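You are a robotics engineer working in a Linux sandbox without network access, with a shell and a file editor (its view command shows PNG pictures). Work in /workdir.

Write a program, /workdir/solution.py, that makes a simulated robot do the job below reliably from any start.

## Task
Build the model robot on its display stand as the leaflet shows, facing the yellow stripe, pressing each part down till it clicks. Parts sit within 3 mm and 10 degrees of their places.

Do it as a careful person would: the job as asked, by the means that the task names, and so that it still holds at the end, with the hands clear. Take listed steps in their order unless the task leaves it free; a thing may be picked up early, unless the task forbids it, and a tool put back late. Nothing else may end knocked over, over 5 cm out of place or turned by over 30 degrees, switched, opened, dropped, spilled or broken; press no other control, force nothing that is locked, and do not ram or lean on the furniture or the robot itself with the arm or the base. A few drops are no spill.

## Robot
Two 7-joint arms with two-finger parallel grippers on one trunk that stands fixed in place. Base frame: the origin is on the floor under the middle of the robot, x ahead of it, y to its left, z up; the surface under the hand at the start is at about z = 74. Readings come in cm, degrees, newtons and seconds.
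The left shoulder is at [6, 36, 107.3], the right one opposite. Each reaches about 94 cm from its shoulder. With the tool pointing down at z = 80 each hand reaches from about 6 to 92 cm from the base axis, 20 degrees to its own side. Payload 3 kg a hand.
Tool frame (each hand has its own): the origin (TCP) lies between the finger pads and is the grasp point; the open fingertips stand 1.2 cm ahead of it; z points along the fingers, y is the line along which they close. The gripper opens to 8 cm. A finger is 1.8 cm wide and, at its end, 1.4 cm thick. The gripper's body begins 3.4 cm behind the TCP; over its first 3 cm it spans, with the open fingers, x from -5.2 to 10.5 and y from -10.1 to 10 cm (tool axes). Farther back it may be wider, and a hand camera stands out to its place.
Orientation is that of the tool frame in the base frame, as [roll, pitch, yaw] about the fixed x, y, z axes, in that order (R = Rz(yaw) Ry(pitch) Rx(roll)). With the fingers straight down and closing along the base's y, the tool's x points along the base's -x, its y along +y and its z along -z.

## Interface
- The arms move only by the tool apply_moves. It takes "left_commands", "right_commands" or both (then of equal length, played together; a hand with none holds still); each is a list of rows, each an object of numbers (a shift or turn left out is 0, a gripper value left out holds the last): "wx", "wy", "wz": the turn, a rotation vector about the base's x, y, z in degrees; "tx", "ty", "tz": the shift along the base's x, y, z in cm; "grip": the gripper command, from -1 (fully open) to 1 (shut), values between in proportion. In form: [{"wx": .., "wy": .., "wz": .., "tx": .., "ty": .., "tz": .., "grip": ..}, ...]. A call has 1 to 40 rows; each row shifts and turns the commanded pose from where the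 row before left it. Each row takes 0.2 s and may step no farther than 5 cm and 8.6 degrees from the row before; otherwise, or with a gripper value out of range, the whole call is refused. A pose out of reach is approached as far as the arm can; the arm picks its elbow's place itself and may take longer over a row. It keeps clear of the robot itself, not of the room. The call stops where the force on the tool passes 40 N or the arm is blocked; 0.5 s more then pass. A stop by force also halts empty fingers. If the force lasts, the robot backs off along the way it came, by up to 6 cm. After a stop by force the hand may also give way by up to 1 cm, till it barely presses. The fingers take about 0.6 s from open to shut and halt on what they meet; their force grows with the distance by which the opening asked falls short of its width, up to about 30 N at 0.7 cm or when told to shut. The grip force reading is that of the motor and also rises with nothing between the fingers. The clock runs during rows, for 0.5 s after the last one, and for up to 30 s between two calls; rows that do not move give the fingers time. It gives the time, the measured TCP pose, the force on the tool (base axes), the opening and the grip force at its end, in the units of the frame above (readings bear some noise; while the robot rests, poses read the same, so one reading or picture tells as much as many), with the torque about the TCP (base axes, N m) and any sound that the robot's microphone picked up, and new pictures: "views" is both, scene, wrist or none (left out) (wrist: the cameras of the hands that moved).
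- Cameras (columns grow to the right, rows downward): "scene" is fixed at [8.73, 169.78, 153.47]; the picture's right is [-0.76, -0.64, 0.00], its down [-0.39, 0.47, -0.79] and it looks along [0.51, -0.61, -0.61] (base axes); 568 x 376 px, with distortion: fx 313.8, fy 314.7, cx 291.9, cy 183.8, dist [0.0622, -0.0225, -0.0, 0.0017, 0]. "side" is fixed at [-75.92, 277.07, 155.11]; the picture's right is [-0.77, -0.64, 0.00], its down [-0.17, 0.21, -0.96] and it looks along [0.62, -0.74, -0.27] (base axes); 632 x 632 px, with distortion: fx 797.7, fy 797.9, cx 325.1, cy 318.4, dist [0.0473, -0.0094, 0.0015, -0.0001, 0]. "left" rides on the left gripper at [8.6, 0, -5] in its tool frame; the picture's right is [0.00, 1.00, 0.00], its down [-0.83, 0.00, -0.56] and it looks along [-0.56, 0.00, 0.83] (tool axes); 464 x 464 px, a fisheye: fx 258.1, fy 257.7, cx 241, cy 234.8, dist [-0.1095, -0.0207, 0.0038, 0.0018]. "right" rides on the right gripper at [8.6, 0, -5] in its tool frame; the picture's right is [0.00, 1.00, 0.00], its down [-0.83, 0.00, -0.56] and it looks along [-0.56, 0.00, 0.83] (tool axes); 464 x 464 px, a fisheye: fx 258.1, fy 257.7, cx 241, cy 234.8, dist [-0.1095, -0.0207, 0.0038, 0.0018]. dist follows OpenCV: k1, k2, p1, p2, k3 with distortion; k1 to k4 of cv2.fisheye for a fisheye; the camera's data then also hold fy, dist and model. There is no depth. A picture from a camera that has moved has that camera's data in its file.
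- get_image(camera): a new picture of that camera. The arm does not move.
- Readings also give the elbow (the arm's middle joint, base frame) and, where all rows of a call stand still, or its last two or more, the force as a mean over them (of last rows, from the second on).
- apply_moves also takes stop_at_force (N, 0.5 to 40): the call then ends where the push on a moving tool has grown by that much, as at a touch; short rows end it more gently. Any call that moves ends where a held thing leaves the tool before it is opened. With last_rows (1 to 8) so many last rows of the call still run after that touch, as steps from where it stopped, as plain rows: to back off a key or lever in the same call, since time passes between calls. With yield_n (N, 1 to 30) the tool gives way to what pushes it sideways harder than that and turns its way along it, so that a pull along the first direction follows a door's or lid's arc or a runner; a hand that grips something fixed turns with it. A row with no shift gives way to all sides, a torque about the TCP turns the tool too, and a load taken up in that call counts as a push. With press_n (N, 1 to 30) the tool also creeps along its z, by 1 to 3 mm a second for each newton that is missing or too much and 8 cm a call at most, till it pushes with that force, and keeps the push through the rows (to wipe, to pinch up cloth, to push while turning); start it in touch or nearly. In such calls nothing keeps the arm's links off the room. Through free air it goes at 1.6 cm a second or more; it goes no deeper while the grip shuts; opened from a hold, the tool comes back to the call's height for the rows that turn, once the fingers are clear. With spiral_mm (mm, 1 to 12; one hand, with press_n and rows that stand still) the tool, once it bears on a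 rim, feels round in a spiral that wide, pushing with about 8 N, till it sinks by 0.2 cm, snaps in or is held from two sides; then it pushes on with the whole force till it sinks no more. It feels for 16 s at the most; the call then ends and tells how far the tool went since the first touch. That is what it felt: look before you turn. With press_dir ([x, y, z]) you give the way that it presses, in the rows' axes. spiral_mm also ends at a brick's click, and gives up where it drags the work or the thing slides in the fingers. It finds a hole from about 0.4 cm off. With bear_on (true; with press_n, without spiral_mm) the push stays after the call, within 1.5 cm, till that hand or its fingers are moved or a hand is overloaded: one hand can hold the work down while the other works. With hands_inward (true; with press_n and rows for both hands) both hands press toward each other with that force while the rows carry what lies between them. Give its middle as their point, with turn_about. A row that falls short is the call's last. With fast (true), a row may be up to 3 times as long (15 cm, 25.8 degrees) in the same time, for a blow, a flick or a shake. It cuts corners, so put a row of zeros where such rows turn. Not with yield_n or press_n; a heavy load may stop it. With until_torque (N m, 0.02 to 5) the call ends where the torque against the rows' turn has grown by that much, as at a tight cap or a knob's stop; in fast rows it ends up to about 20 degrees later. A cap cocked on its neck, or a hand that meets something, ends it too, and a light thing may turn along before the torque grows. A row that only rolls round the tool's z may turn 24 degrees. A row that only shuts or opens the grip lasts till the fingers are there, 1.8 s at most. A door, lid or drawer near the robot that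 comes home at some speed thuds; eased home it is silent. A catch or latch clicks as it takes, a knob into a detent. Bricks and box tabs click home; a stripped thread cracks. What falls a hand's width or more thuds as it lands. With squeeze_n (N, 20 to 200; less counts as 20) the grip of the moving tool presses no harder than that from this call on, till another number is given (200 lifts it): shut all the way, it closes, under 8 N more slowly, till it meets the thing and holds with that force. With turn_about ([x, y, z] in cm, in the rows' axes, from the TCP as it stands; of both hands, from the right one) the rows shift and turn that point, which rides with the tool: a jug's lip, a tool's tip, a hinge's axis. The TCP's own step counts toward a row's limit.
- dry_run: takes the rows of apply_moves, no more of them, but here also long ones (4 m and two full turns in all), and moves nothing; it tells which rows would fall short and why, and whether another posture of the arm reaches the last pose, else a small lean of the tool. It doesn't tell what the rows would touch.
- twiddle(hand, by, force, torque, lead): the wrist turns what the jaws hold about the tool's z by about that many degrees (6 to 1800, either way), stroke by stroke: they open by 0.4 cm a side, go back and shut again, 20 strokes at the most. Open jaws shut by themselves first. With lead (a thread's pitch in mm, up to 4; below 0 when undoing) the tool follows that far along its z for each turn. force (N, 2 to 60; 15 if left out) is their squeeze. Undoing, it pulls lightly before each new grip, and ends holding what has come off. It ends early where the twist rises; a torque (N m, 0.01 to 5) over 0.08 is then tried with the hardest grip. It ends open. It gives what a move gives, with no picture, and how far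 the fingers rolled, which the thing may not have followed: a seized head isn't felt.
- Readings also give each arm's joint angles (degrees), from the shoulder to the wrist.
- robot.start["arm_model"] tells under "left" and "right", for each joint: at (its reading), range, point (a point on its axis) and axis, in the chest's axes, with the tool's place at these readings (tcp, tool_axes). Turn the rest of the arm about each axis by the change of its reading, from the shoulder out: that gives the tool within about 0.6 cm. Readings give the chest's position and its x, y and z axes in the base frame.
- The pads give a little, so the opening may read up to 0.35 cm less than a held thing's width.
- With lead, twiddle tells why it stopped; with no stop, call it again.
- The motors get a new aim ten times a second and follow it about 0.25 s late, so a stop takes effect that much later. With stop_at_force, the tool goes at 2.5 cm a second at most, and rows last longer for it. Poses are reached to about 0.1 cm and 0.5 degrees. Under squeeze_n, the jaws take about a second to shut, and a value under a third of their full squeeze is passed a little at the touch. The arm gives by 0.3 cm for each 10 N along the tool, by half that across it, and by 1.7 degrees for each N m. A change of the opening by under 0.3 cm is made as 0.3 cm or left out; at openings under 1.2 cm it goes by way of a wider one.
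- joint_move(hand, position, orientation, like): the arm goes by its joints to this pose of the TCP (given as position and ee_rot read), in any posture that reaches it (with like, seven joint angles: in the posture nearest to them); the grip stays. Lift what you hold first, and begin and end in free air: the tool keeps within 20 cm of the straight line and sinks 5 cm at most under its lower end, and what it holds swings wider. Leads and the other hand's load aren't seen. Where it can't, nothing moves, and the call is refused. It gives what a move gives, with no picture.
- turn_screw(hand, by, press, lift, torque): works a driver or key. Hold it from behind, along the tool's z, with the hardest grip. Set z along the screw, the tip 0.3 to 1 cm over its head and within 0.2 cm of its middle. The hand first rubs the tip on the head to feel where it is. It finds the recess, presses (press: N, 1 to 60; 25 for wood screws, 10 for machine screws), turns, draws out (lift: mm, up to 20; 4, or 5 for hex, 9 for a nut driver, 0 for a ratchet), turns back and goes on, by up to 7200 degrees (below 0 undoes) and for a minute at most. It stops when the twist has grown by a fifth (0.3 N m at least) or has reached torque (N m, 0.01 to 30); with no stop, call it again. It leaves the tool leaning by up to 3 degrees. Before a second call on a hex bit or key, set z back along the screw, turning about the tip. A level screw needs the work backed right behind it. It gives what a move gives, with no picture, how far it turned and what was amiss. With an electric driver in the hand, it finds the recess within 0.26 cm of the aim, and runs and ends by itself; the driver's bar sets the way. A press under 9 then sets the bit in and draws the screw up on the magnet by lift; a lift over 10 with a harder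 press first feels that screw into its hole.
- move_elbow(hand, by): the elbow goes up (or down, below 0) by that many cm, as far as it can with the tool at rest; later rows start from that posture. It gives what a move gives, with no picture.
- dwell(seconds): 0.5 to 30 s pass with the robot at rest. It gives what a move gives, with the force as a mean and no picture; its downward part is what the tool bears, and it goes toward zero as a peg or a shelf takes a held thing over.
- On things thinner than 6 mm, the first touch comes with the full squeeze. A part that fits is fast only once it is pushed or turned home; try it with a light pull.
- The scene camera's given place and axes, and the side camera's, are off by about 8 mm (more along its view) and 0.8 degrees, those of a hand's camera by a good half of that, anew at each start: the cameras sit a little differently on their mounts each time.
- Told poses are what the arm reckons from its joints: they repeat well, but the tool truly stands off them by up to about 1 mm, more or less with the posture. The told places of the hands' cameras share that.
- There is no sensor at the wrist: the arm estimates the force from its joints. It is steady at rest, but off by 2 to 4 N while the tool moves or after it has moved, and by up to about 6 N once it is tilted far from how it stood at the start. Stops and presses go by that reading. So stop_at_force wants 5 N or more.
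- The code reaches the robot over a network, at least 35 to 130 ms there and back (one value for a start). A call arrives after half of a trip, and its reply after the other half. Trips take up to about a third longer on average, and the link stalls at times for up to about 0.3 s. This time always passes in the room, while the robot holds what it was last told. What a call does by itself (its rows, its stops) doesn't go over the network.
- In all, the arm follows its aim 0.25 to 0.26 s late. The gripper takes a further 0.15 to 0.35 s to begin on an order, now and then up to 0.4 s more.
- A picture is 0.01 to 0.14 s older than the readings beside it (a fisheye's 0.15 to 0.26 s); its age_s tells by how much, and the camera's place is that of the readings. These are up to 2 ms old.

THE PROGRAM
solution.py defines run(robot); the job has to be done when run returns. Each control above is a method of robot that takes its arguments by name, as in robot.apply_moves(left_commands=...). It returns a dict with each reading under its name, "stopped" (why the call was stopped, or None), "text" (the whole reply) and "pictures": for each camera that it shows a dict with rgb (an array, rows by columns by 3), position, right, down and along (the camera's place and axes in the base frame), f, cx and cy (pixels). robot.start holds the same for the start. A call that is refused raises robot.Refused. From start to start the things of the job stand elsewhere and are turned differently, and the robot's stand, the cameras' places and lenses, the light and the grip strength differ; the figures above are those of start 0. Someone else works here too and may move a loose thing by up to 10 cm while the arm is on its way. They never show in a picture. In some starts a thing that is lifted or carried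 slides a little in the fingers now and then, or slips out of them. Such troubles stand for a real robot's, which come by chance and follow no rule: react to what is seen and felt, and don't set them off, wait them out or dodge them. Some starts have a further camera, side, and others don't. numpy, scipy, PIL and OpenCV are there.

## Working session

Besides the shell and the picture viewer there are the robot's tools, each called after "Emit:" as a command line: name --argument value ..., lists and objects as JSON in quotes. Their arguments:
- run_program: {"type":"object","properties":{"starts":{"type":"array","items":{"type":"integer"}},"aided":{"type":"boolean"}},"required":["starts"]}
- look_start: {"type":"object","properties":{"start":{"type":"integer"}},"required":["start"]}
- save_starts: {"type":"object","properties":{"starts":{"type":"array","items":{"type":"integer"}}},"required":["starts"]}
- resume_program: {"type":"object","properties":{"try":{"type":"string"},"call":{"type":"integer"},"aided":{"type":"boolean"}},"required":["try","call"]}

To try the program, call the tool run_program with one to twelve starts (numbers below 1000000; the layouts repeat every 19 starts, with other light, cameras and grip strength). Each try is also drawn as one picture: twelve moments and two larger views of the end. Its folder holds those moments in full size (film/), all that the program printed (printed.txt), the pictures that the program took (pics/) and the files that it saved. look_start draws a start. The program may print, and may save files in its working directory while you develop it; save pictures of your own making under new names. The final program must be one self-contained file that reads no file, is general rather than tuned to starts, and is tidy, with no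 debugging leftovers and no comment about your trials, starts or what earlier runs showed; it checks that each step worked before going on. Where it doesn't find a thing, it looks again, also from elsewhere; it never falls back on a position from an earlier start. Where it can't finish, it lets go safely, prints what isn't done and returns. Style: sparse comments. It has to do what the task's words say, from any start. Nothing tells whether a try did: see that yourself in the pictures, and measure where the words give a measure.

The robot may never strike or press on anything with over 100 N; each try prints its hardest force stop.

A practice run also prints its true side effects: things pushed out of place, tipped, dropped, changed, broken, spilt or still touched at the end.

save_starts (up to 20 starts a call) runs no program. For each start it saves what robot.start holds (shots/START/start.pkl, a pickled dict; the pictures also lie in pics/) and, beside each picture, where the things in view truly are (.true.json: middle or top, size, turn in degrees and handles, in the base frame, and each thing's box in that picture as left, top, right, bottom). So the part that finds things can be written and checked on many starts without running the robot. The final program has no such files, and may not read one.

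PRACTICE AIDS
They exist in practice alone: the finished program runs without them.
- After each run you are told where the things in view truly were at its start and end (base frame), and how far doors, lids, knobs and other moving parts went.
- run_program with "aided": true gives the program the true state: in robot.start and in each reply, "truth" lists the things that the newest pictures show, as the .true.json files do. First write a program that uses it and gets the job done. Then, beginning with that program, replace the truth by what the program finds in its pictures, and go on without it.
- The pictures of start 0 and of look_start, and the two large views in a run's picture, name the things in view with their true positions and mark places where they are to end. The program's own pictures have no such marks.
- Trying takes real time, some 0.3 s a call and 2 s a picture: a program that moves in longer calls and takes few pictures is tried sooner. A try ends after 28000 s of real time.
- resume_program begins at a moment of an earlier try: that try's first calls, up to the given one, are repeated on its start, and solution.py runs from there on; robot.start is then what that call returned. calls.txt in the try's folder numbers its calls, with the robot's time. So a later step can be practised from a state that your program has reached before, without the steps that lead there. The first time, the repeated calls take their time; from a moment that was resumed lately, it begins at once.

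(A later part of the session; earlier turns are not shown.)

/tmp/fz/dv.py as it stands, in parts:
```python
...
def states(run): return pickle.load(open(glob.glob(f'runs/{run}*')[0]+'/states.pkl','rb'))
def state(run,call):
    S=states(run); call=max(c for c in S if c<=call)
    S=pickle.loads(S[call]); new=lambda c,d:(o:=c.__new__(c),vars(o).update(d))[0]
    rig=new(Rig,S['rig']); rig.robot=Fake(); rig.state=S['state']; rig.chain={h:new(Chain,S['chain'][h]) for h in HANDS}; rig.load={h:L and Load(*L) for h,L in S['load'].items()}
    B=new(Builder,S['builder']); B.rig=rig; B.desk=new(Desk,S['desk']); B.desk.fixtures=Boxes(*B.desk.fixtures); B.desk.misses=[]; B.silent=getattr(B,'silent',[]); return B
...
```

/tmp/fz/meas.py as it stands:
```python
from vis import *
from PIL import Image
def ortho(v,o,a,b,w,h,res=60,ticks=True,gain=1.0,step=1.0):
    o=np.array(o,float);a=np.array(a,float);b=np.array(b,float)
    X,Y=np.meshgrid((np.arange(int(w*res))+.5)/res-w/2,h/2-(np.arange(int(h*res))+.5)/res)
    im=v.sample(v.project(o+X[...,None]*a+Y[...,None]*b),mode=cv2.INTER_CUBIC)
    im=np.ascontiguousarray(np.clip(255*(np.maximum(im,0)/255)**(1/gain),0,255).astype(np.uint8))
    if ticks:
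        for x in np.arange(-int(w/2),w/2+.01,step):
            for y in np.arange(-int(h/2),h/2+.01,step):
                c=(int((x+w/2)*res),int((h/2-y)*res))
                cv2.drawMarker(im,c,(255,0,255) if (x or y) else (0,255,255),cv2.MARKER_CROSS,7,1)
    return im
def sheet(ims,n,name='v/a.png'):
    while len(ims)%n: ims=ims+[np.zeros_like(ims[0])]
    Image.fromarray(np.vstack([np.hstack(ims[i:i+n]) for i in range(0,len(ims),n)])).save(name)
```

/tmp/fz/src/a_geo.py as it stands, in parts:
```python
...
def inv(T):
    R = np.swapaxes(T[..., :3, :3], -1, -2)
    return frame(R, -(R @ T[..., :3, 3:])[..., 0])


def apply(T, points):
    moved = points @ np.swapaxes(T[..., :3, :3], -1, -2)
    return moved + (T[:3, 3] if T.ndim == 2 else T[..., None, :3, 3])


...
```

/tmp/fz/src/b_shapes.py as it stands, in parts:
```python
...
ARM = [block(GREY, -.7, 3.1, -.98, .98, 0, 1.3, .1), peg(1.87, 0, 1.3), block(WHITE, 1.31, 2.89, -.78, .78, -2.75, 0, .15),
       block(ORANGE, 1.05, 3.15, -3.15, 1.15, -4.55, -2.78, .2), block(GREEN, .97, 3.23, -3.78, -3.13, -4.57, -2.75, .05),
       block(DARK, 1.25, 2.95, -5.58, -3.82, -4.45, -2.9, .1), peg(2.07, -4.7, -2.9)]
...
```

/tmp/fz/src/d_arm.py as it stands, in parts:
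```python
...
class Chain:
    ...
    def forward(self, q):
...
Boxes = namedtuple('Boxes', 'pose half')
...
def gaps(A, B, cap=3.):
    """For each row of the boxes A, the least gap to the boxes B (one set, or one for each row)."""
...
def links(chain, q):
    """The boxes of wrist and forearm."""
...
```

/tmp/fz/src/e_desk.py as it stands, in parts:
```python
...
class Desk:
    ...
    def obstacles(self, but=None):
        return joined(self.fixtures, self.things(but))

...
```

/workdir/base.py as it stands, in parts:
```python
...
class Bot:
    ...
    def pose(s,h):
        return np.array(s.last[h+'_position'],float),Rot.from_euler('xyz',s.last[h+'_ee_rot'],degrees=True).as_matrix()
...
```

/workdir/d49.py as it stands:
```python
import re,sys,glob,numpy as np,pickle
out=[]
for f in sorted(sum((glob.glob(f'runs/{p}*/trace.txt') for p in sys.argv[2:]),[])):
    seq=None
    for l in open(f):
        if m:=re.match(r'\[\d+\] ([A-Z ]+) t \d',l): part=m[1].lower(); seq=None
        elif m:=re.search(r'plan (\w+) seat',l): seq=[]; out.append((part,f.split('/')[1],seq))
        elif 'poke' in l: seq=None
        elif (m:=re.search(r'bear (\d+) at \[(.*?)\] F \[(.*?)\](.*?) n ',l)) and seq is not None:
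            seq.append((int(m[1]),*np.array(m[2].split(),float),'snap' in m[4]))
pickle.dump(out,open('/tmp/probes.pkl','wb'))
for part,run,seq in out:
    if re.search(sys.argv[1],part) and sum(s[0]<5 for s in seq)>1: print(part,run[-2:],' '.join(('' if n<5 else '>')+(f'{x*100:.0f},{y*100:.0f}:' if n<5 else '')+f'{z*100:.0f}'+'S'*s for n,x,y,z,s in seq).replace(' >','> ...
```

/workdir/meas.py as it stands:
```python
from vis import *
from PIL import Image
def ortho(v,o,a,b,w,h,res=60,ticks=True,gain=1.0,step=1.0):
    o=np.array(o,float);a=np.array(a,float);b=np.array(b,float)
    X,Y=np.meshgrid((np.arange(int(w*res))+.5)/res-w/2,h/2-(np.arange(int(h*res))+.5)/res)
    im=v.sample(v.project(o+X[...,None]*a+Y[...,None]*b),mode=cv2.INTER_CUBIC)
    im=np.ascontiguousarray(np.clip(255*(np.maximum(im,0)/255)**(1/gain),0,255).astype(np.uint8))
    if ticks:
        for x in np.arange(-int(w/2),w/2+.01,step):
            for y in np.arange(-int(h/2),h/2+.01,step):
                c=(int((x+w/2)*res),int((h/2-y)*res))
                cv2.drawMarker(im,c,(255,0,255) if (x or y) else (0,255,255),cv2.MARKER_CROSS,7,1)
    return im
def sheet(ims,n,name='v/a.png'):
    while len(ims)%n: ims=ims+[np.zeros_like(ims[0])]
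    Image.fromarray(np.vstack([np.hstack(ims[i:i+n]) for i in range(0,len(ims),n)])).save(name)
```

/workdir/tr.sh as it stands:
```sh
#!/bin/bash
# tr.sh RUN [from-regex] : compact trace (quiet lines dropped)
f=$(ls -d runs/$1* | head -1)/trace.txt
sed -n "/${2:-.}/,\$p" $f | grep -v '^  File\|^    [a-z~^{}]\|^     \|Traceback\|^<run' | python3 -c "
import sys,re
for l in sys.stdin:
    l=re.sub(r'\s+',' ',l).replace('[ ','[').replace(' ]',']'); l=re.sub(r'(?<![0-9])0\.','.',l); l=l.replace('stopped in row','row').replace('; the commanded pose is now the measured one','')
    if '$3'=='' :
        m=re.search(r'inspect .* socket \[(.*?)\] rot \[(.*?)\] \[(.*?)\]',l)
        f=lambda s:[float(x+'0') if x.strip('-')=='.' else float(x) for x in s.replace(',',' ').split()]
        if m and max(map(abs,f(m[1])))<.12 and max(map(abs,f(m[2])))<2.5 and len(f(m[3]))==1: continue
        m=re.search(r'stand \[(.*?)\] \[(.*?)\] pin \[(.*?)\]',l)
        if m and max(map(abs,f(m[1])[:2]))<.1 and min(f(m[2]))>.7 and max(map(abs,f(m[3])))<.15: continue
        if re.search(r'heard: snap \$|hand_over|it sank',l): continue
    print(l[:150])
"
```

Emit:
run_program --starts '[61,62,63,64,65,66,68,69,70,73,77,78]' --aided true

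```text
start 61: the simulator could not run this start; take another

start 62: the program ran to its end; ended at 2317 s after 1082 calls; force stops 0; side effects: none; picture: runs/021_start62/film.png
truly, at the start (base frame, cm): red trimmed leg middle [65.8, 6.7, 76.4], turned -106.0 degrees; green trimmed leg middle [62.9, -28.7, 76.3], turned 73.0 degrees; robot waist middle [64.3, 16.2, 76.0], turned 18.0 degrees; robot chest middle [69.1, 34.3, 77.3], turned -100.0 degrees; robot backpack middle [65.4, 46.6, 75.8], turned -56.0 degrees; red trimmed arm middle [78.2, 19.4, 78.1], turned -84.0 degrees; red shoulder guard middle [65.7, 24.0, 75.6], turned -155.0 degrees; green trimmed arm middle [78.0, -15.4, 76.2], turned -19.0 degrees; green shoulder guard middle [77.8, -8.7, 75.6], turned 33.0 degrees; robot head middle [68.1, -4.5, 76.4], turned -174.0 degrees; yellow beacon middle [60.1, -25.5, 74.9], turned -138.0 degrees; robot shield middle [84.9, -20.4, 75.9], turned 137.0 degrees; robot mallet middle [64.5, -35.1, 75.6], turned 79.0 degrees; folded glasses middle [73.2, -53.8, 76.1], turned -11.0 degrees; blue craft board middle [73.5, 5.0, 76.2], turned -90.0 degrees; spares drawer middle [73.1, -65.4, 102.4], slid to 0.0 (shut 0.0, open 9.5)
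truly, at the end (base frame, cm): red trimmed leg middle [76.8, 7.2, 80.0], turned -89.0 degrees; green trimmed leg middle [76.8, 2.6, 80.0], turned -89.0 degrees; robot waist middle [77.3, 4.9, 84.2], turned -89.0 degrees; robot chest middle [78.2, 4.9, 87.3], turned -90.0 degrees; robot backpack middle [80.2, 4.9, 88.3], turned -90.0 degrees; red trimmed arm middle [75.2, 9.5, 86.1], turned -89.0 degrees; red shoulder guard middle [77.4, 10.2, 89.5], turned 91.0 degrees; green trimmed arm middle [75.3, 0.2, 86.1], turned -89.0 degrees; green shoulder guard middle [77.5, -0.4, 89.5], turned 91.0 degrees; robot head middle [77.4, 4.9, 90.7], turned -90.0 degrees; yellow beacon middle [77.4, 4.9, 92.7], turned 67.0 degrees; robot shield middle [72.3, -0.7, 84.5], turned -90.0 degrees; robot mallet middle [72.7, 10.3, 87.3], turned 91.0 degrees; wind-up radio crank middle [79.7, 56.1, 83.9], turned to -0.0 degrees (shut 0.0, open 360.0); spares drawer middle [73.1, -65.4, 102.4], slid to 0.0 (shut 0.0, open 9.5); washers drawer middle [73.1, -65.4, 108.3], slid to 0.0 (shut 0.0, open 9.5)
truly, parts that move: spares drawer slides from 0 (shut) to 95 (open) mm: 0 at the start, 0 to 0 on the way, 0 at the end; washers drawer slides from 0 (shut) to 95 (open) mm: 0 at the start, 0 to 0 on the way, 0 at the end; cells drawer slides from 0 (shut) to 95 (open) mm: -0 at the start, -0 to -0 on the way, -0 at the end; calculator plus button slides from 0 (shut) to 2 (open) mm: -0 at the start, -0 to -0 on the way, -0 at the end; calculator clear button slides from 0 (shut) to 2 (open) mm: -0 at the start, -0 to -0 on the way, -0 at the end; calculator zero button slides from 0 (shut) to 2 (open) mm: -0 at the start, -0 to -0 on the way, -0 at the end; calculator equals button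 slides from 0 (shut) to 2 (open) mm: -0 at the start, -0 to -0 on the way, -0 at the end; wind-up radio crank turns from 0 (shut) to 360 (open) degrees: -0 at the start, -0 to -0 on the way, -0 at the end
All parts are on the model.
built 13 calls 1082 pictures 160 cpu 339 min 62

start 63: the simulator could not run this start; take another

start 64: the simulator could not run this start; take another

start 65: the program ran to its end; ended at 2262 s after 1073 calls; force stops 0; side effects: none; picture: runs/021_start65/film.png
truly, at the start (base frame, cm): red trimmed leg middle [42.9, 2.4, 76.4], turned 28.0 degrees; green trimmed leg middle [54.6, -36.8, 76.3], turned 6.0 degrees; robot waist middle [40.5, -3.7, 75.7], turned 90.0 degrees; robot chest middle [64.0, 17.6, 77.3], turned -58.0 degrees; robot backpack middle [59.4, 32.7, 75.8], turned -101.0 degrees; red trimmed arm middle [51.7, 2.0, 76.7], turned -175.0 degrees; red shoulder guard middle [41.6, 25.5, 75.6], turned -167.0 degrees; green trimmed arm middle [52.9, -24.0, 76.2], turned 4.0 degrees; green shoulder guard middle [57.0, -46.7, 75.6], turned -118.0 degrees; robot head middle [63.7, -49.1, 76.4], turned -179.0 degrees; yellow beacon middle [64.3, -39.6, 75.5], turned 37.0 degrees; robot shield middle [40.9, -32.0, 75.8], turned -116.0 degrees; robot mallet middle [46.8, -46.7, 75.6], turned 59.0 degrees; calculator clear button middle [69.1, 9.1, 75.6], slid to -0.0 (shut 0.0, open 0.2); calculator zero button middle [69.1, 6.4, 75.6], slid to -0.0 (shut 0.0, open 0.2); robot leaflet middle [77.4, -34.7, 87.3], turned -91.0 degrees
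truly, at the end (base frame, cm): red trimmed leg middle [56.6, -7.8, 80.0], turned -91.0 degrees; green trimmed leg middle [56.6, -12.4, 80.0], turned -90.0 degrees; robot waist middle [57.1, -10.1, 84.2], turned -90.0 degrees; robot chest middle [58.0, -10.1, 87.3], turned -90.0 degrees; robot backpack middle [60.0, -10.2, 88.3], turned -91.0 degrees; red trimmed arm middle [55.1, -5.4, 86.1], turned -90.0 degrees; red shoulder guard middle [57.3, -4.8, 89.5], turned 90.0 degrees; green trimmed arm middle [55.0, -14.8, 86.1], turned -90.0 degrees; green shoulder guard middle [57.2, -15.4, 89.5], turned 90.0 degrees; robot head middle [57.2, -10.1, 90.7], turned -90.0 degrees; yellow beacon middle [57.2, -10.1, 92.7], turned 7.0 degrees; robot shield middle [52.1, -15.6, 84.5], turned -92.0 degrees; robot mallet middle [52.6, -4.6, 87.3], turned 89.0 degrees; wind-up radio crank middle [60.9, 41.7, 83.9], turned to -0.0 degrees (shut 0.0, open 360.0); folded glasses middle [53.0, -62.6, 76.1], turned 14.0 degrees; spares drawer middle [53.1, -80.4, 102.4], slid to 0.0 (shut 0.0, open 9.5)
truly, parts that move: calculator clear button slides from 0 (shut) to 2 (open) mm: -0 at the start, -0 to -0 on the way, -0 at the end; calculator zero button slides from 0 (shut) to 2 (open) mm: -0 at the start, -0 to -0 on the way, -0 at the end; spares drawer slides from 0 (shut) to 95 (open) mm: 0 at the start, 0 to 0 on the way, 0 at the end; washers drawer slides from 0 (shut) to 95 (open) mm: 0 at the start, 0 to 0 on the way, 0 at the end; calculator plus button slides from 0 (shut) to 2 (open) mm: -0 at the start, -0 to -0 on the way, -0 at the end; calculator equals button slides from 0 (shut) to 2 (open) mm: -0 at the start, -0 to -0 on the way, -0 at the end; wind-up radio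 crank turns from 0 (shut) to 360 (open) degrees: -0 at the start, -0 to -0 on the way, -0 at the end; wind-up radio mode switch slides from 0 (shut) to 16 (open) mm: 0 at the start, 0 to 0 on the way, 0 at the end
All parts are on the model.
built 13 calls 1073 pictures 155 cpu 407 min 62

start 66: the program ran to its end; ended at 2400 s after 1226 calls; force stops 0; side effects: none; picture: runs/021_start66/film.png
truly, at the start (base frame, cm): red trimmed leg middle [53.1, 15.3, 76.4], turned 1.0 degrees; green trimmed leg middle [53.7, -12.2, 76.3], turned -134.0 degrees; robot waist middle [54.2, 25.5, 76.0], turned 179.0 degrees; robot chest middle [63.5, 26.0, 77.3], turned 96.0 degrees; robot backpack middle [54.9, 38.9, 75.8], turned -12.0 degrees; red trimmed arm middle [48.8, 6.2, 76.1], turned 177.0 degrees; red shoulder guard middle [51.9, 30.7, 75.6], turned 41.0 degrees; green trimmed arm middle [62.1, -44.6, 75.9], turned -122.0 degrees; green shoulder guard middle [70.1, -15.2, 75.6], turned -82.0 degrees; robot head middle [52.7, -39.0, 76.4], turned 4.0 degrees; yellow beacon middle [57.1, -23.8, 75.5], turned -49.0 degrees; robot shield middle [70.7, -26.3, 75.9], turned 137.0 degrees; robot mallet middle [63.0, -22.5, 75.6], turned -34.0 degrees; robot leaflet middle [87.9, -23.0, 87.3], turned -90.0 degrees; blue craft board middle [63.5, 0.0, 76.2], turned -90.0 degrees; display stand middle [67.0, 0.0, 75.8], turned -90.0 degrees
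truly, at the end (base frame, cm): red trimmed leg middle [66.9, 2.3, 80.0], turned -89.0 degrees; green trimmed leg middle [66.9, -2.3, 80.0], turned -89.0 degrees; robot waist middle [67.4, 0.0, 84.2], turned -90.0 degrees; robot chest middle [68.3, 0.0, 87.3], turned -90.0 degrees; robot backpack middle [70.3, 0.0, 88.3], turned -91.0 degrees; red trimmed arm middle [65.3, 4.6, 86.1], turned -89.0 degrees; red shoulder guard middle [67.5, 5.3, 89.7], turned 93.0 degrees; green trimmed arm middle [65.4, -4.7, 86.1], turned -89.0 degrees; green shoulder guard middle [67.6, -5.3, 89.5], turned -90.0 degrees; robot head middle [67.5, 0.0, 90.7], turned -90.0 degrees; yellow beacon middle [67.5, 0.0, 92.7], turned 160.0 degrees; robot shield middle [62.4, -5.6, 84.5], turned -91.0 degrees; robot mallet middle [62.8, 5.4, 87.3], turned 91.0 degrees; spares drawer middle [63.1, -70.4, 102.4], slid to 0.0 (shut 0.0, open 9.5); washers drawer middle [63.1, -70.4, 108.3], slid to 0.0 (shut 0.0, open 9.5); wind-up radio crank middle [70.8, 57.0, 83.9], turned to -0.0 degrees (shut 0.0, open 360.0)
truly, parts that move: spares drawer slides from 0 (shut) to 95 (open) mm: 0 at the start, 0 to 0 on the way, 0 at the end; washers drawer slides from 0 (shut) to 95 (open) mm: 0 at the start, 0 to 0 on the way, 0 at the end; cells drawer slides from 0 (shut) to 95 (open) mm: -0 at the start, -0 to -0 on the way, -0 at the end; calculator plus button slides from 0 (shut) to 2 (open) mm: -0 at the start, -0 to -0 on the way, -0 at the end; calculator clear button slides from 0 (shut) to 2 (open) mm: -0 at the start, -0 to -0 on the way, -0 at the end; calculator zero button slides from 0 (shut) to 2 (open) mm: -0 at the start, -0 to -0 on the way, -0 at the end; calculator equals button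 slides from 0 (shut) to 2 (open) mm: -0 at the start, -0 to -0 on the way, -0 at the end; wind-up radio crank turns from 0 (shut) to 360 (open) degrees: -0 at the start, -0 to -0 on the way, -0 at the end
All parts are on the model.
Not heard to click home: 1 of the joints.
built 13 calls 1226 pictures 163 cpu 306 min 64

start 68: the simulator could not run this start; take another

start 69: the program ran to its end; ended at 1945 s after 956 calls; force stops 0; side effects: none; picture: runs/021_start69/film.png
truly, at the start (base frame, cm): red trimmed leg middle [60.0, 0.4, 76.4], turned -140.0 degrees; green trimmed leg middle [55.8, -12.7, 76.2], turned -180.0 degrees; robot waist middle [68.6, 20.3, 76.0], turned 93.0 degrees; robot chest middle [78.2, 18.7, 77.3], turned -71.0 degrees; robot backpack middle [57.9, 36.5, 75.8], turned -123.0 degrees; red trimmed arm middle [77.1, 29.7, 76.7], turned 172.0 degrees; red shoulder guard middle [60.0, 19.3, 75.6], turned -85.0 degrees; green trimmed arm middle [62.3, -32.2, 76.2], turned 102.0 degrees; green shoulder guard middle [79.6, -40.8, 75.6], turned -173.0 degrees; robot head middle [65.1, -46.1, 76.4], turned -49.0 degrees; yellow beacon middle [76.7, -23.1, 75.5], turned 80.0 degrees; robot shield middle [75.0, -33.8, 75.9], turned -34.0 degrees; robot mallet middle [78.6, -19.4, 75.6], turned -154.0 degrees; calculator clear button middle [84.1, 14.1, 75.6], slid to -0.0 (shut 0.0, open 0.2); calculator zero button middle [84.1, 11.4, 75.6], slid to -0.0 (shut 0.0, open 0.2); display stand middle [72.0, -5.0, 75.8], turned -90.0 degrees
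truly, at the end (base frame, cm): red trimmed leg middle [71.7, -2.6, 80.0], turned -89.0 degrees; green trimmed leg middle [71.8, -7.2, 80.0], turned -89.0 degrees; robot waist middle [72.3, -4.8, 84.2], turned -90.0 degrees; robot chest middle [73.1, -4.8, 87.3], turned -89.0 degrees; robot backpack middle [75.1, -4.8, 88.4], turned -90.0 degrees; red trimmed arm middle [70.1, -0.2, 86.1], turned -89.0 degrees; red shoulder guard middle [72.3, 0.5, 89.6], turned -89.0 degrees; green trimmed arm middle [70.2, -9.5, 86.1], turned -89.0 degrees; green shoulder guard middle [72.4, -10.1, 89.6], turned -90.0 degrees; robot head middle [72.3, -4.8, 90.8], turned -89.0 degrees; yellow beacon middle [72.3, -4.8, 92.7], turned -154.0 degrees; robot shield middle [67.3, -10.4, 84.5], turned -91.0 degrees; robot mallet middle [67.6, 0.6, 87.4], turned -88.0 degrees; wind-up radio crank middle [76.2, 49.7, 83.9], turned to -0.0 degrees (shut 0.0, open 360.0); spares drawer middle [68.1, -75.4, 102.4], slid to 0.0 (shut 0.0, open 9.5); cells drawer middle [68.1, -75.4, 114.2], slid to -0.0 (shut 0.0, open 9.5)
truly, parts that move: calculator clear button slides from 0 (shut) to 2 (open) mm: -0 at the start, -0 to -0 on the way, -0 at the end; calculator zero button slides from 0 (shut) to 2 (open) mm: -0 at the start, -0 to -0 on the way, -0 at the end; spares drawer slides from 0 (shut) to 95 (open) mm: 0 at the start, 0 to 0 on the way, 0 at the end; washers drawer slides from 0 (shut) to 95 (open) mm: 0 at the start, 0 to 0 on the way, 0 at the end; calculator plus button slides from 0 (shut) to 2 (open) mm: -0 at the start, -0 to -0 on the way, -0 at the end; calculator equals button slides from 0 (shut) to 2 (open) mm: -0 at the start, -0 to -0 on the way, -0 at the end;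 wind-up radio crank turns from 0 (shut) to 360 (open) degrees: -0 at the start, -0 to -0 on the way, -0 at the end; wind-up radio mode switch slides from 0 (shut) to 16 (open) mm: 0 at the start, 0 to 0 on the way, 0 at the end
All parts are on the model.
built 13 calls 956 pictures 131 cpu 298 min 53

start 70: the simulator could not run this start; take another

start 73: the program did not end by itself; ended at 70 s after 49 calls; force stops 0; side effects: none; picture: runs/021_start73/film.png
truly, at the start (base frame, cm): red trimmed leg middle [66.6, -5.1, 76.4], turned 40.0 degrees; green trimmed leg middle [70.6, -50.0, 76.1], turned -87.0 degrees; robot waist middle [71.2, 19.5, 76.0], turned -90.0 degrees; robot chest middle [67.3, 9.3, 77.3], turned -80.0 degrees; robot backpack middle [72.1, 33.2, 75.8], turned 93.0 degrees; red trimmed arm middle [74.9, 7.4, 76.7], turned -123.0 degrees; red shoulder guard middle [59.9, 25.4, 75.2], turned 162.0 degrees; green trimmed arm middle [71.5, -40.9, 76.2], turned 87.0 degrees; green shoulder guard middle [63.7, -12.4, 75.6], turned -30.0 degrees; robot head middle [70.6, -32.5, 76.4], turned -125.0 degrees; yellow beacon middle [63.1, -43.7, 75.5], turned -37.0 degrees; robot shield middle [71.7, -24.9, 75.9], turned -101.0 degrees; robot mallet middle [61.4, -20.0, 75.3], turned -148.0 degrees; wind-up radio crank middle [80.6, 45.1, 83.9], turned to -0.0 degrees (shut 0.0, open 360.0); wind-up radio mode switch middle [77.0, 45.8, 77.1], slid to 0.0 (shut 0.0, open 1.6); wind-up radio middle [80.3, 48.4, 78.2], turned -85.0 degrees
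truly, at the end (base frame, cm): red trimmed leg middle [66.6, -5.1, 76.4], turned 40.0 degrees; green trimmed leg middle [70.6, -50.0, 76.1], turned -87.0 degrees; robot waist middle [71.2, 19.5, 76.0], turned -90.0 degrees; robot chest middle [67.3, 9.3, 77.3], turned -80.0 degrees; robot backpack middle [72.1, 33.2, 75.8], turned 93.0 degrees; red trimmed arm middle [74.9, 7.4, 76.7], turned -123.0 degrees; red shoulder guard middle [59.9, 25.4, 75.2], turned 162.0 degrees; green trimmed arm middle [71.5, -40.9, 76.2], turned 87.0 degrees; green shoulder guard middle [63.7, -12.4, 75.6], turned -30.0 degrees; robot head middle [70.6, -32.5, 76.4], turned -125.0 degrees; yellow beacon middle [63.1, -43.7, 75.5], turned -37.0 degrees; robot shield middle [71.7, -24.9, 75.9], turned -101.0 degrees; robot mallet middle [61.4, -20.0, 75.3], turned -148.0 degrees; wind-up radio crank middle [80.6, 45.1, 83.9], turned to -0.0 degrees (shut 0.0, open 360.0); spares drawer middle [73.1, -75.4, 102.4], slid to 0.0 (shut 0.0, open 9.5); wind-up radio mode switch middle [77.0, 45.8, 77.1], slid to 0.0 (shut 0.0, open 1.6)
truly, parts that move: wind-up radio crank turns from 0 (shut) to 360 (open) degrees: -0 at the start, -0 to -0 on the way, -0 at the end; wind-up radio mode switch slides from 0 (shut) to 16 (open) mm: 0 at the start, 0 to 0 on the way, 0 at the end; spares drawer slides from 0 (shut) to 95 (open) mm: 0 at the start, 0 to 0 on the way, 0 at the end; washers drawer slides from 0 (shut) to 95 (open) mm: 0 at the start, 0 to 0 on the way, 0 at the end; calculator plus button slides from 0 (shut) to 2 (open) mm: -0 at the start, -0 to -0 on the way, -0 at the end; calculator clear button slides from 0 (shut) to 2 (open) mm: -0 at the start, -0 to -0 on the way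, -0 at the end; calculator zero button slides from 0 (shut) to 2 (open) mm: -0 at the start, -0 to -0 on the way, -0 at the end; calculator equals button slides from 0 (shut) to 2 (open) mm: -0 at the start, -0 to -0 on the way, -0 at the end

start 77: the program ran to its end; ended at 2169 s after 1041 calls; force stops 0; side effects: none; picture: runs/021_start77/film.png
truly, at the start (base frame, cm): red trimmed leg middle [46.2, 24.5, 76.4], turned -105.0 degrees; green trimmed leg middle [52.6, -3.0, 76.3], turned -10.0 degrees; robot waist middle [66.4, 22.3, 76.0], turned -96.0 degrees; robot chest middle [55.3, 18.5, 77.3], turned -156.0 degrees; robot backpack middle [51.2, 44.0, 75.8], turned 23.0 degrees; red trimmed arm middle [48.1, 9.5, 76.7], turned 98.0 degrees; red shoulder guard middle [57.0, 36.3, 75.6], turned 27.0 degrees; green trimmed arm middle [56.8, -11.3, 76.2], turned 171.0 degrees; green shoulder guard middle [46.1, -17.1, 75.5], turned 105.0 degrees; robot head middle [67.9, -30.2, 76.4], turned 97.0 degrees; yellow beacon middle [69.4, -20.6, 75.5], turned 56.0 degrees; robot shield middle [46.4, -25.7, 75.9], turned 128.0 degrees; robot mallet middle [49.1, -35.1, 75.6], turned -140.0 degrees; robot leaflet middle [82.9, -18.0, 87.3], turned -90.0 degrees; blue craft board middle [58.5, 5.0, 76.2], turned -90.0 degrees; display stand middle [62.0, 5.0, 75.8], turned -90.0 degrees
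truly, at the end (base frame, cm): red trimmed leg middle [61.6, 7.0, 80.0], turned -89.0 degrees; green trimmed leg middle [61.7, 2.4, 80.0], turned -89.0 degrees; robot waist middle [62.2, 4.7, 84.2], turned -89.0 degrees; robot chest middle [63.0, 4.7, 87.3], turned -89.0 degrees; robot backpack middle [65.1, 4.7, 88.4], turned -90.0 degrees; red trimmed arm middle [60.0, 9.3, 86.1], turned -89.0 degrees; red shoulder guard middle [62.2, 10.0, 89.5], turned -89.0 degrees; green trimmed arm middle [60.1, 0.0, 86.1], turned -89.0 degrees; green shoulder guard middle [62.4, -0.6, 89.5], turned -89.0 degrees; robot head middle [62.3, 4.7, 90.7], turned -89.0 degrees; yellow beacon middle [62.3, 4.7, 92.7], turned 166.0 degrees; robot shield middle [57.2, -0.9, 84.5], turned -87.0 degrees; robot mallet middle [57.5, 10.1, 87.3], turned 91.0 degrees; wind-up radio crank middle [66.4, 62.0, 83.9], turned to -0.0 degrees (shut 0.0, open 360.0); spares drawer middle [58.1, -65.4, 102.4], slid to 0.0 (shut 0.0, open 9.5); washers drawer middle [58.1, -65.4, 108.3], slid to 0.0 (shut 0.0, open 9.5)
truly, parts that move: spares drawer slides from 0 (shut) to 95 (open) mm: 0 at the start, 0 to 0 on the way, 0 at the end; washers drawer slides from 0 (shut) to 95 (open) mm: 0 at the start, 0 to 0 on the way, 0 at the end; cells drawer slides from 0 (shut) to 95 (open) mm: -0 at the start, -0 to -0 on the way, -0 at the end; calculator plus button slides from 0 (shut) to 2 (open) mm: -0 at the start, -0 to -0 on the way, -0 at the end; calculator clear button slides from 0 (shut) to 2 (open) mm: -0 at the start, -0 to -0 on the way, -0 at the end; calculator zero button slides from 0 (shut) to 2 (open) mm: -0 at the start, -0 to -0 on the way, -0 at the end; calculator equals button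 slides from 0 (shut) to 2 (open) mm: -0 at the start, -0 to -0 on the way, -0 at the end; wind-up radio crank turns from 0 (shut) to 360 (open) degrees: -0 at the start, -0 to -0 on the way, -0 at the end
All parts are on the model.
built 13 calls 1041 pictures 146 cpu 334 min 58

start 78: the program ran to its end; ended at 2179 s after 1056 calls; force stops 0; side effects: none; picture: runs/021_start78/film.png
truly, at the start (base frame, cm): red trimmed leg middle [64.3, 17.6, 76.4], turned -72.0 degrees; green trimmed leg middle [72.4, -23.6, 76.3], turned 70.0 degrees; robot waist middle [61.2, 26.5, 76.0], turned 133.0 degrees; robot chest middle [74.4, 15.3, 77.3], turned -53.0 degrees; robot backpack middle [61.0, 40.5, 75.8], turned 118.0 degrees; red trimmed arm middle [57.2, 5.1, 76.7], turned 101.0 degrees; red shoulder guard middle [76.1, 34.9, 75.6], turned 81.0 degrees; green trimmed arm middle [72.6, -15.7, 76.2], turned 84.0 degrees; green shoulder guard middle [76.4, -44.5, 75.4], turned -117.0 degrees; robot head middle [62.1, -36.7, 76.4], turned 173.0 degrees; yellow beacon middle [82.3, -33.5, 74.8], turned -16.0 degrees; robot shield middle [75.1, -31.5, 75.9], turned 81.0 degrees; robot mallet middle [60.8, -10.4, 75.6], turned -85.0 degrees; blue craft board middle [68.5, 0.0, 76.2], turned -90.0 degrees; display stand middle [72.0, 0.0, 75.8], turned -90.0 degrees; robot leaflet middle [92.9, -23.0, 87.3], turned -90.0 degrees
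truly, at the end (base frame, cm): red trimmed leg middle [71.7, 2.2, 80.0], turned -89.0 degrees; green trimmed leg middle [71.7, -2.4, 80.0], turned -89.0 degrees; robot waist middle [72.2, -0.1, 84.2], turned -90.0 degrees; robot chest middle [73.0, -0.1, 87.3], turned -90.0 degrees; robot backpack middle [75.1, -0.1, 88.3], turned -89.0 degrees; red trimmed arm middle [70.1, 4.6, 86.1], turned -89.0 degrees; red shoulder guard middle [72.2, 5.2, 89.5], turned 91.0 degrees; green trimmed arm middle [70.1, -4.8, 86.1], turned -89.0 degrees; green shoulder guard middle [72.3, -5.4, 89.5], turned 90.0 degrees; robot head middle [72.3, -0.1, 90.7], turned -90.0 degrees; yellow beacon middle [72.3, -0.1, 92.7], turned 69.0 degrees; robot shield middle [67.2, -5.6, 84.5], turned -88.0 degrees; robot mallet middle [67.5, 5.3, 87.3], turned 90.0 degrees; wind-up radio crank middle [76.1, 56.6, 83.9], turned to -0.0 degrees (shut 0.0, open 360.0); spares drawer middle [68.1, -70.4, 102.4], slid to 0.0 (shut 0.0, open 9.5); washers drawer middle [68.1, -70.4, 108.3], slid to 0.0 (shut 0.0, open 9.5)
truly, parts that move: spares drawer slides from 0 (shut) to 95 (open) mm: 0 at the start, 0 to 0 on the way, 0 at the end; washers drawer slides from 0 (shut) to 95 (open) mm: 0 at the start, 0 to 0 on the way, 0 at the end; cells drawer slides from 0 (shut) to 95 (open) mm: -0 at the start, -0 to -0 on the way, -0 at the end; calculator plus button slides from 0 (shut) to 2 (open) mm: -0 at the start, -0 to -0 on the way, -0 at the end; calculator clear button slides from 0 (shut) to 2 (open) mm: -0 at the start, -0 to -0 on the way, -0 at the end; calculator zero button slides from 0 (shut) to 2 (open) mm: -0 at the start, -0 to -0 on the way, -0 at the end; calculator equals button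 slides from 0 (shut) to 2 (open) mm: -0 at the start, -0 to -0 on the way, -0 at the end; wind-up radio crank turns from 0 (shut) to 360 (open) degrees: -0 at the start, -0 to -0 on the way, -0 at the end
All parts are on the model.
built 13 calls 1056 pictures 148 cpu 451 min 63
```

```bash
cd /workdir; free -m; cat /sys/fs/cgroup/memory.events /sys/fs/cgroup/memory.peak 2>/dev/null; dmesg 2>/dev/null | tail -20; ps aux --sort=-rss | head -5 | cut -c1-150; ls runs/021*; cat runs/021_start73/printed.txt runs/021_start73/trace.txt; tail -3 runs/021_start73/calls.txt; wc -l /tmp/fz0 /tmp/fz1
```

```text
               total        used        free      shared  buff/cache   available
Mem:            3984         567        3023          13         625        3417
Swap:              0           0           0
USER       PID %CPU %MEM    VSZ   RSS TTY      STAT START   TIME COMMAND
root         1  1.2  0.3  65360 13392 ?        S<Ll 21:15   1:05 /process_api --firecracker-init --addr 0.0.0.0:2024 --max-ws-buffer-size 32768 --bloc
runs/021_start61:
pics
printed.txt
solution.py
trace.txt

runs/021_start62:
calls.txt
film
film.png
log.pkl
pics
printed.txt
solution.py
states.pkl
trace.txt

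runs/021_start63:
pics
printed.txt
solution.py
trace.txt

runs/021_start64:
pics
printed.txt
solution.py
trace.txt

runs/021_start65:
calls.txt
film
film.png
log.pkl
pics
printed.txt
solution.py
states.pkl
trace.txt

runs/021_start66:
calls.txt
film
film.png
log.pkl
pics
printed.txt
solution.py
states.pkl
trace.txt

runs/021_start68:
pics
printed.txt
solution.py
trace.txt

runs/021_start69:
calls.txt
film
film.png
log.pkl
pics
printed.txt
solution.py
states.pkl
trace.txt

runs/021_start70:
pics
printed.txt
solution.py
trace.txt

runs/021_start73:
calls.txt
film
film.png
pics
printed.txt
solution.py
trace.txt

runs/021_start77:
calls.txt
film
film.png
log.pkl
pics
printed.txt
solution.py
states.pkl
trace.txt

runs/021_start78:
calls.txt
film
film.png
log.pkl
pics
printed.txt
solution.py
states.pkl
trace.txt
47 67.9 s get_image
48 68.1 s dry_run
49 70.4 s apply_moves
  107 /tmp/fz0
   94 /tmp/fz1
  201 total
```

```bash
cd /workdir && cat /tmp/fz0 /tmp/fz1 | awk '{print $1}' | sort | uniq -c; cat /tmp/fz0 /tmp/fz1 | grep -E "LOST|SILENT|recover|put_down|poke|lay.*lay|Error" | cut -c1-260
```

```text
    203 ok
ok 10 shield stand [61.  7.] at [ 6. 35.] up [ 0.8 -0.6  0. ] hand_over poke:shield [l^] 26s
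ok 46 mallet stand [59. -5.] at [  9. -33.] up [1. 0. 0.] hand_over poke:mallet [r^] 88s
ok 66 shield stand [71. -9.] at [-1. 28.] up [ 0.8 -0.6  0. ] hand_over poke:shield [l^] 54s
ok 76 red guard stand [77.  4.] at [ -9. -15.] up [ 0. -1.  0.] lay lay [lv] 64s
ok 82 shield stand [74. -6.] at [-2. 35.] up [ 0.  -0.7 -0.7] hand_over poke:shield [l^] 92s
ok 108 mallet stand [70. -8.] at [ 10. -25.] up [-0.  0. -1.] hand_over poke:mallet [r^] 267s
ok 208 shield stand [71. -6.] at [ 8. 23.] up [0. 1. 0.] hand_over poke:shield [l^] 35s
ok 101 shield stand [64.  6.] at [-3. 38.] up [-0.8 -0.6  0. ] hand_over poke:shield [l^] 91s
ok 153 shield stand [68. -8.] at [ 1. 34.] up [ 0.8 -0.6  0. ] hand_over poke:shield [l^] 50s
ok 183 shield stand [75.  4.] at [ 5. 20.] up [ 0.  -0.7 -0.7] hand_over poke:shield [l^] 32s
```

```bash
cd /workdir && pkill -f fuzz.py; ./tr.sh 021_start66 "RED GUARD" | head -70; grep -n "RED GUARD" -A40 runs/021_start66/trace.txt | grep rungs | head -2 | cut -c1-1100
```

```text
[803] RED GUARD t 1547 cpu 181 
[812] search [121, 122] red guard missing [] best 1.23 off {'red guard': .1} 1s 
[819] seized left close y [-. -. 1.75] [-. . -1.] w 2.94 2.97 like [1.05] 
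[821] plan left seat 3.5 tilt 1 3s 
[823] TROUBLE the red guard slipped out of the left hand [] 
[830] search [125, 126] red guard missing [] best 1.25 off {'red guard': .1} 1s 
[837] seized left close y [. . 1.75] [. . -1.] w 2.94 2.97 like [1.17] 
[839] plan left seat 3.6 tilt 1 3s 
[845] brace -1.0 [6.23 . 15.3] [-1. . -.3] 3.1 look 129 off 23 
[857] bear 4 at [-.07 .01 .67] F [-. 1. 6.] n 6 
[859] heard: pop 
[859] bear 8 at [-.1 .01 .18] F [2. . 1.] pop n 2 
[871] sits True [1.15] 
[871] poke 
[874] reposture left 20 -> 1 
[892] bear 4 at [-. .12 18.66] F [-2. -1. 5.] n 12 
[909] bear 32 at [-.07 .2 18.6] F [-4. -4. 33.] n 17 
[909] rungs -.02|-2,-1,6 ; -.03|-2,-0,8 ; -.03|-1,1,9 ; -.03|-1,1,11 ; -.04|-2,0,14 ; -.04|-2,0,15 ; -.05|-3,-0,17 ; -.05|-3,-2,19 ; -.03|-4,-1,20 ; -
[911] poke 
[931] bear 4 at [.02 .07 18.62] F [2. 2. 5.] n 14 
[945] bear 32 at [-.07 .13 18.58] F [-3. -5. 34.] n 14 
[945] rungs -.00|2,1,7 ; -.01|-0,-0,10 ; -.01|0,0,12 ; -.01|1,0,13 ; -.01|-2,-2,16 ; -.02|-0,-1,18 ; -.02|-1,-2,19 ; -.02|-2,-2,23 ; -.03|-2,-3,24 ; -
[947] poke 
[965] bear 4 at [2.75 .02 14.11] F [-2. 1. 6.] n 9 
[980] bear 32 at [2.81 .08 14.09] F [-5. 5. 35.] n 15 
[980] rungs -.00|-2,2,8 ; -.01|-3,2,9 ; -.01|-3,2,11 ; -.01|-2,1,14 ; -.01|-2,1,16 ; -.01|-3,2,17 ; -.01|-4,2,19 ; -.01|-4,3,21 ; -.02|-4,4,24 ; -.02|
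[982] poke 
[998] bear 4 at [-2.62 -. 14.1] F [2. -. 5.] n 7 
[1012] bear 32 at [-2.66 .06 14.07] F [-3. -4. 34.] n 14 
[1012] rungs .00|2,-1,6 ; -.00|1,-1,8 ; -.01|0,-2,12 ; -.01|-0,-3,14 ; -.01|-1,-3,15 ; -.01|-0,-1,17 ; -.01|-3,-4,19 ; -.01|-1,-2,20 ; -.02|-2,-3,23 ;
[1014] poke 
[1034] bear 4 at [-.05 -.05 18.64] F [-1. . 5.] n 14 
[1050] bear 32 at [-.13 .03 18.57] F [-4. -2. 33.] n 16 
[1050] rungs -.01|-2,-1,8 ; -.01|-3,-1,10 ; -.04|-3,-1,11 ; -.04|-1,-1,13 ; -.04|-3,-3,14 ; -.04|-2,-3,16 ; -.05|-3,-3,18 ; -.05|-3,-3,20 ; -.05|-4,-4
[1052] MALLET t 1970 cpu 215 
[1059] search [139, 140] mallet missing [] best 1.01 off {'mallet': .1} 1s 
[1066] seized right close y [1. . .75] [-1. . .] w 1.36 1.36 like [.94] 
[1068] plan right pass 15.6 tilt 45 18s 
[1070] ARM NEAR right -.6 off 65 [-61. 58. 62. 116. -8. 39. -124.] [-3. 31. . 111. 57. 57. -163.] 
[1071] inspect right [143] socket [.03 .01 -.05] rot [-. 2.2 .] [.63, .38, .72, .26, .22, .25, .26] 
[1080] seized left close x [. 1.17 6.27] [. .3 -1.] w 1.56 1.52 like [.99] 
[1087] reposture right 66 -> 1 
[1087] plan left seat 7.6 tilt 15 7s 
[1091] no way right [58.72 9.83 81.93] 5s 
[1095] brace 1.0 [-5.93 -6.04 5.88] [. 1. -.1] 1.1 look 148 off 3 
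[1118] bear 4 at [.02 . .13] F [1. 1. 5.] n 16 
[1131] bear 32 at [.08 .1 .11] F [-1. 2. 23.] snap n 10 
[1131] rungs .00|1,1,5 .12|-0,1,-0 ; .01|1,1,5 .14|-0,0,-3 ; .05|1,1,6 .19|1,0,-7 ; .04|1,1,9 .19|0,2,-10 ; .05|-0,1,12 .21|1,2,-14 ; .14|-0,1,16 .32|
[1136] SHIELD t 2205 cpu 287 
[1139] reposture left 67 -> 1 
[1146] search [151, 152] shield missing [] best 1.13 off {'shield': .2} 2s 
[1154] seized right close x [. .5 .5] [-. -1. .] w 1.54 1.56 like [1.07] 
[1156] plan right pass 11.8 tilt 45 3s 
[1158] ARM NEAR right -2.5 off 77 [-65. 65. 67. 115. -20. 40. -131.] [-3. 31. . 112. 57. 57. -179.] 
[1167] seized left close y [-. -1.3 3.25] [. . -1.] w .4 .41 like [.84] 
[1174] reposture right 71 -> 1 
[1174] plan left seat 5.0 tilt 0 2s 
[1180] brace 1.0 [7. -3.49 5.52] [-1. . -.2] 1.7 look 160 off 14 
[1201] bear 4 at [.03 .03 .14] F [-1. -. 5.] n 15 
[1216] bear 32 at [.06 .08 .16] F [-5. 2. 18.] snap n 12 
[1216] rungs .00|-1,-1,5 .10|0,1,-1 ; .00|-1,-0,5 .19|0,-1,-2 ; .00|-1,-0,5 .24|0,0,-3 ; .01|-1,-0,5 .31|0,0,-5 ; .03|-1,0,6 .36|2,1,-7 ; .04|-1,-0,6 
[1224] reposture left 67 -> 1 
228-[909]       rungs -0.02|-2,-1,6 ; -0.03|-2,-0,8 ; -0.03|-1,1,9 ; -0.03|-1,1,11 ; -0.04|-2,0,14 ; -0.04|-2,0,15 ; -0.05|-3,-0,17 ; -0.05|-3,-2,19 ; -0.03|-4,-1,20 ; -0.04|-4,-2,22 ; -0.05|-3,-2,24 ; -0.05|-6,-2,25 ; -0.05|-4,-3,26 ; -0.05|-5,-4,27 ; -0.06|-5,-4,29 ; -0.06|-3,-4,31 ; -0.06|-4,-4,33
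233-[945]       rungs -0.00|2,1,7 ; -0.01|-0,-0,10 ; -0.01|0,0,12 ; -0.01|1,0,13 ; -0.01|-2,-2,16 ; -0.02|-0,-1,18 ; -0.02|-1,-2,19 ; -0.02|-2,-2,23 ; -0.03|-2,-3,24 ; -0.03|-3,-3,26 ; -0.03|-4,-4,28 ; -0.03|-2,-4,28 ; -0.03|-2,-4,30 ; -0.04|-3,-5,34
```

```bash
cd /workdir && export OMP_NUM_THREADS=1 && grep -n "^\[8[56][0-9]\]" runs/021_start66/trace.txt | cut -c1-100; cat > d53.py <<'E'
from dv import *
import re
for f in sorted(glob.glob(f'runs/{sys.argv[1]}*/states.pkl')):
    run=f.split('/')[1]
    for l in open(f'runs/{run}/trace.txt'):
        if m:=re.match(r'\[(\d+)\] +ARM NEAR (\w+) (\S+) off (\d+) \[(.*?)\]',l):
            B=state(run,int(m[1])); q=np.array(m[5].split(),float); L=links(B.rig.chain[m[2]],q[None]); O=B.desk.obstacles()
            G=np.array([[gaps(Boxes(L.pose[:,i:i+1],L.half[:,i:i+1]),Boxes(O.pose[j:j+1],O.half[j:j+1]))[0] for j in range(len(O.pose))] for i in range(3)])
            i,j=np.unravel_index(G.argmin(),G.shape); P=B.rig.chain[m[2]].forward(np.radians(q[None]))[2][0]
            print(run,m[1],m[2],m[3],'link',i,'obstacle',j,apply(inv(B.desk.mat),O.pose[j,:3,3]).round(),O.half[j].round(),'wrist',apply(inv(B.desk.mat),P[5]).round(),'elbow',apply(inv(B.desk.mat),P[3]).round())
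E
python3 d53.py 021; grep -H "TROUBLE\|pop\|ERROR\|no way" runs/021*/trace.txt | grep -v "heard:" | sed 's/runs.021_start//; s/.trace.txt//' | cut -c1-130; python3 d49.py . 021
```

```text
218:[857]    bear 4 at [-0.07  0.01  0.67] F [-0.  1.  6.]  n 6
219:[859]     heard: pop
220:[859]    bear 8 at [-0.1   0.01  0.18] F [2. 0. 1.]  pop n 2
221:[860]     heard: snap
021_start62 818 right 0.1 link 2 obstacle 4 [ 22. -73.   6.] [38. 17.  6.] wrist [-11. -47.  23.] elbow [-45. -64.  34.]
021_start65 320 left -1.4 link 1 obstacle 5 [23. 76. 25.] [38. 14. 25.] wrist [-6. 40. 28.] elbow [-28.  60.  55.]
021_start66 537 right -0.2 link 2 obstacle 56 [ 4. -5. 14.] [0. 0. 0.] wrist [-7. -2. 19.] elbow [-28. -27.  42.]
021_start66 1070 right -0.6 link 2 obstacle 6 [ 23. -76.  25.] [38. 14. 25.] wrist [ -7. -43.  26.] elbow [-37. -58.  46.]
021_start66 1158 right -2.5 link 2 obstacle 6 [ 23. -76.  25.] [38. 14. 25.] wrist [ -7. -44.  26.] elbow [-38. -60.  43.]
021_start77 931 right -2.0 link 2 obstacle 6 [ 23. -76.  25.] [38. 14. 25.] wrist [  1. -41.  29.] elbow [-29. -54.  51.]
021_start78 659 right 0.3 link 2 obstacle 6 [ 22. -76.  25.] [38. 14. 25.] wrist [ -7. -49.  33.] elbow [-41. -49.  53.]
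021_start78 953 right 0.2 link 2 obstacle 6 [ 22. -76.  25.] [38. 14. 25.] wrist [  0. -36.  27.] elbow [-34. -52.  38.]
021_start78 963 right -4.2 link 2 obstacle 6 [ 22. -76.  25.] [38. 14. 25.] wrist [  1. -44.  27.] elbow [-36. -55.  34.]
62:[733]  TROUBLE the red guard is no longer where it was [0.5, 0.38, -0.62]
62:[761]  TROUBLE the red guard slipped out of the left hand []
66:[88]  TROUBLE the green leg slipped out of the right hand []
66:[175]  TROUBLE the red leg does not sit in the right hand as expected [0.04, 0.1, -0.22]
66:[333]  TROUBLE the backpack is no longer where it was [-0.12, 0.21, -0.61]
66:[514]  TROUBLE the red arm slipped out of the left hand [0.95]
66:[823]  TROUBLE the red guard slipped out of the left hand []
66:[859]    bear 8 at [-0.1   0.01  0.18] F [2. 0. 1.]  pop n 2
66:[1091]    no way right [58.72  9.83 81.93] 5s
69:[468]    bear 32 at [-0.01  0.05  0.02] F [-3. -1. 20.]  snap, pop n 9
77:[130]    no way right [39.   25.49 77.89] 3s
77:[144]  TROUBLE the red leg is no longer where it was [0.46, 0.02, -0.58]
77:[729]  TROUBLE the red guard slipped out of the left hand [0.57, 0.49, 1.14]
78:[648]  TROUBLE the green guard slipped out of the right hand []
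78:[725]    bear 32 at [-0.05  0.12  0.38] F [-1.  2. 17.]  snap, pop n 8
mallet 62 -0,-8:77 -0,6:85 8,-8:28>32S
backpack 65 -3,2:78 7,1:76 4,-8:69>53>3S
head 65 0,-4:71 -4,0:76 7,-2:75 1,-8:63>54>14S
beacon 65 -0,9:71 2,-3:22>5S
red guard 65 -2,4:71>70 -2,-1:70>69 6,-3:78 -8,3:19>9S
mallet 65 4,2:63>63 -3,-4:12
head 66 -4,5:72 2,2:67>67 0,1:67>45>9S
green guard 66 -2,-3:88 8,14:83 2,11:87 13,5:28>16S
backpack 69 -2,2:69>69 1,1:58>53>13S
head 69 -1,-2:78 -1,16:80 3,9:82 -7,9:82 -4,-9:64>50>16S
green guard 77 1,5:49>45 3,3:46>44>46S
red guard 77 -2,-0:78 -1,1:78 7,0:80 -2,-9:75 -9,-3:22>12S
shield 77 4,1:87 -5,4:87 -3,1:84 -3,-4:80 -3,-10:32>39S
head 78 -1,7:66>66 -3,0:69>66 5,1:65>46>5S
red guard 78 0,-1:80 1,8:82 -7,4:76 -12,2:24>11S
shield 78 1,0:64>64 4,-2:62>62 -1,-8:11>10S
```

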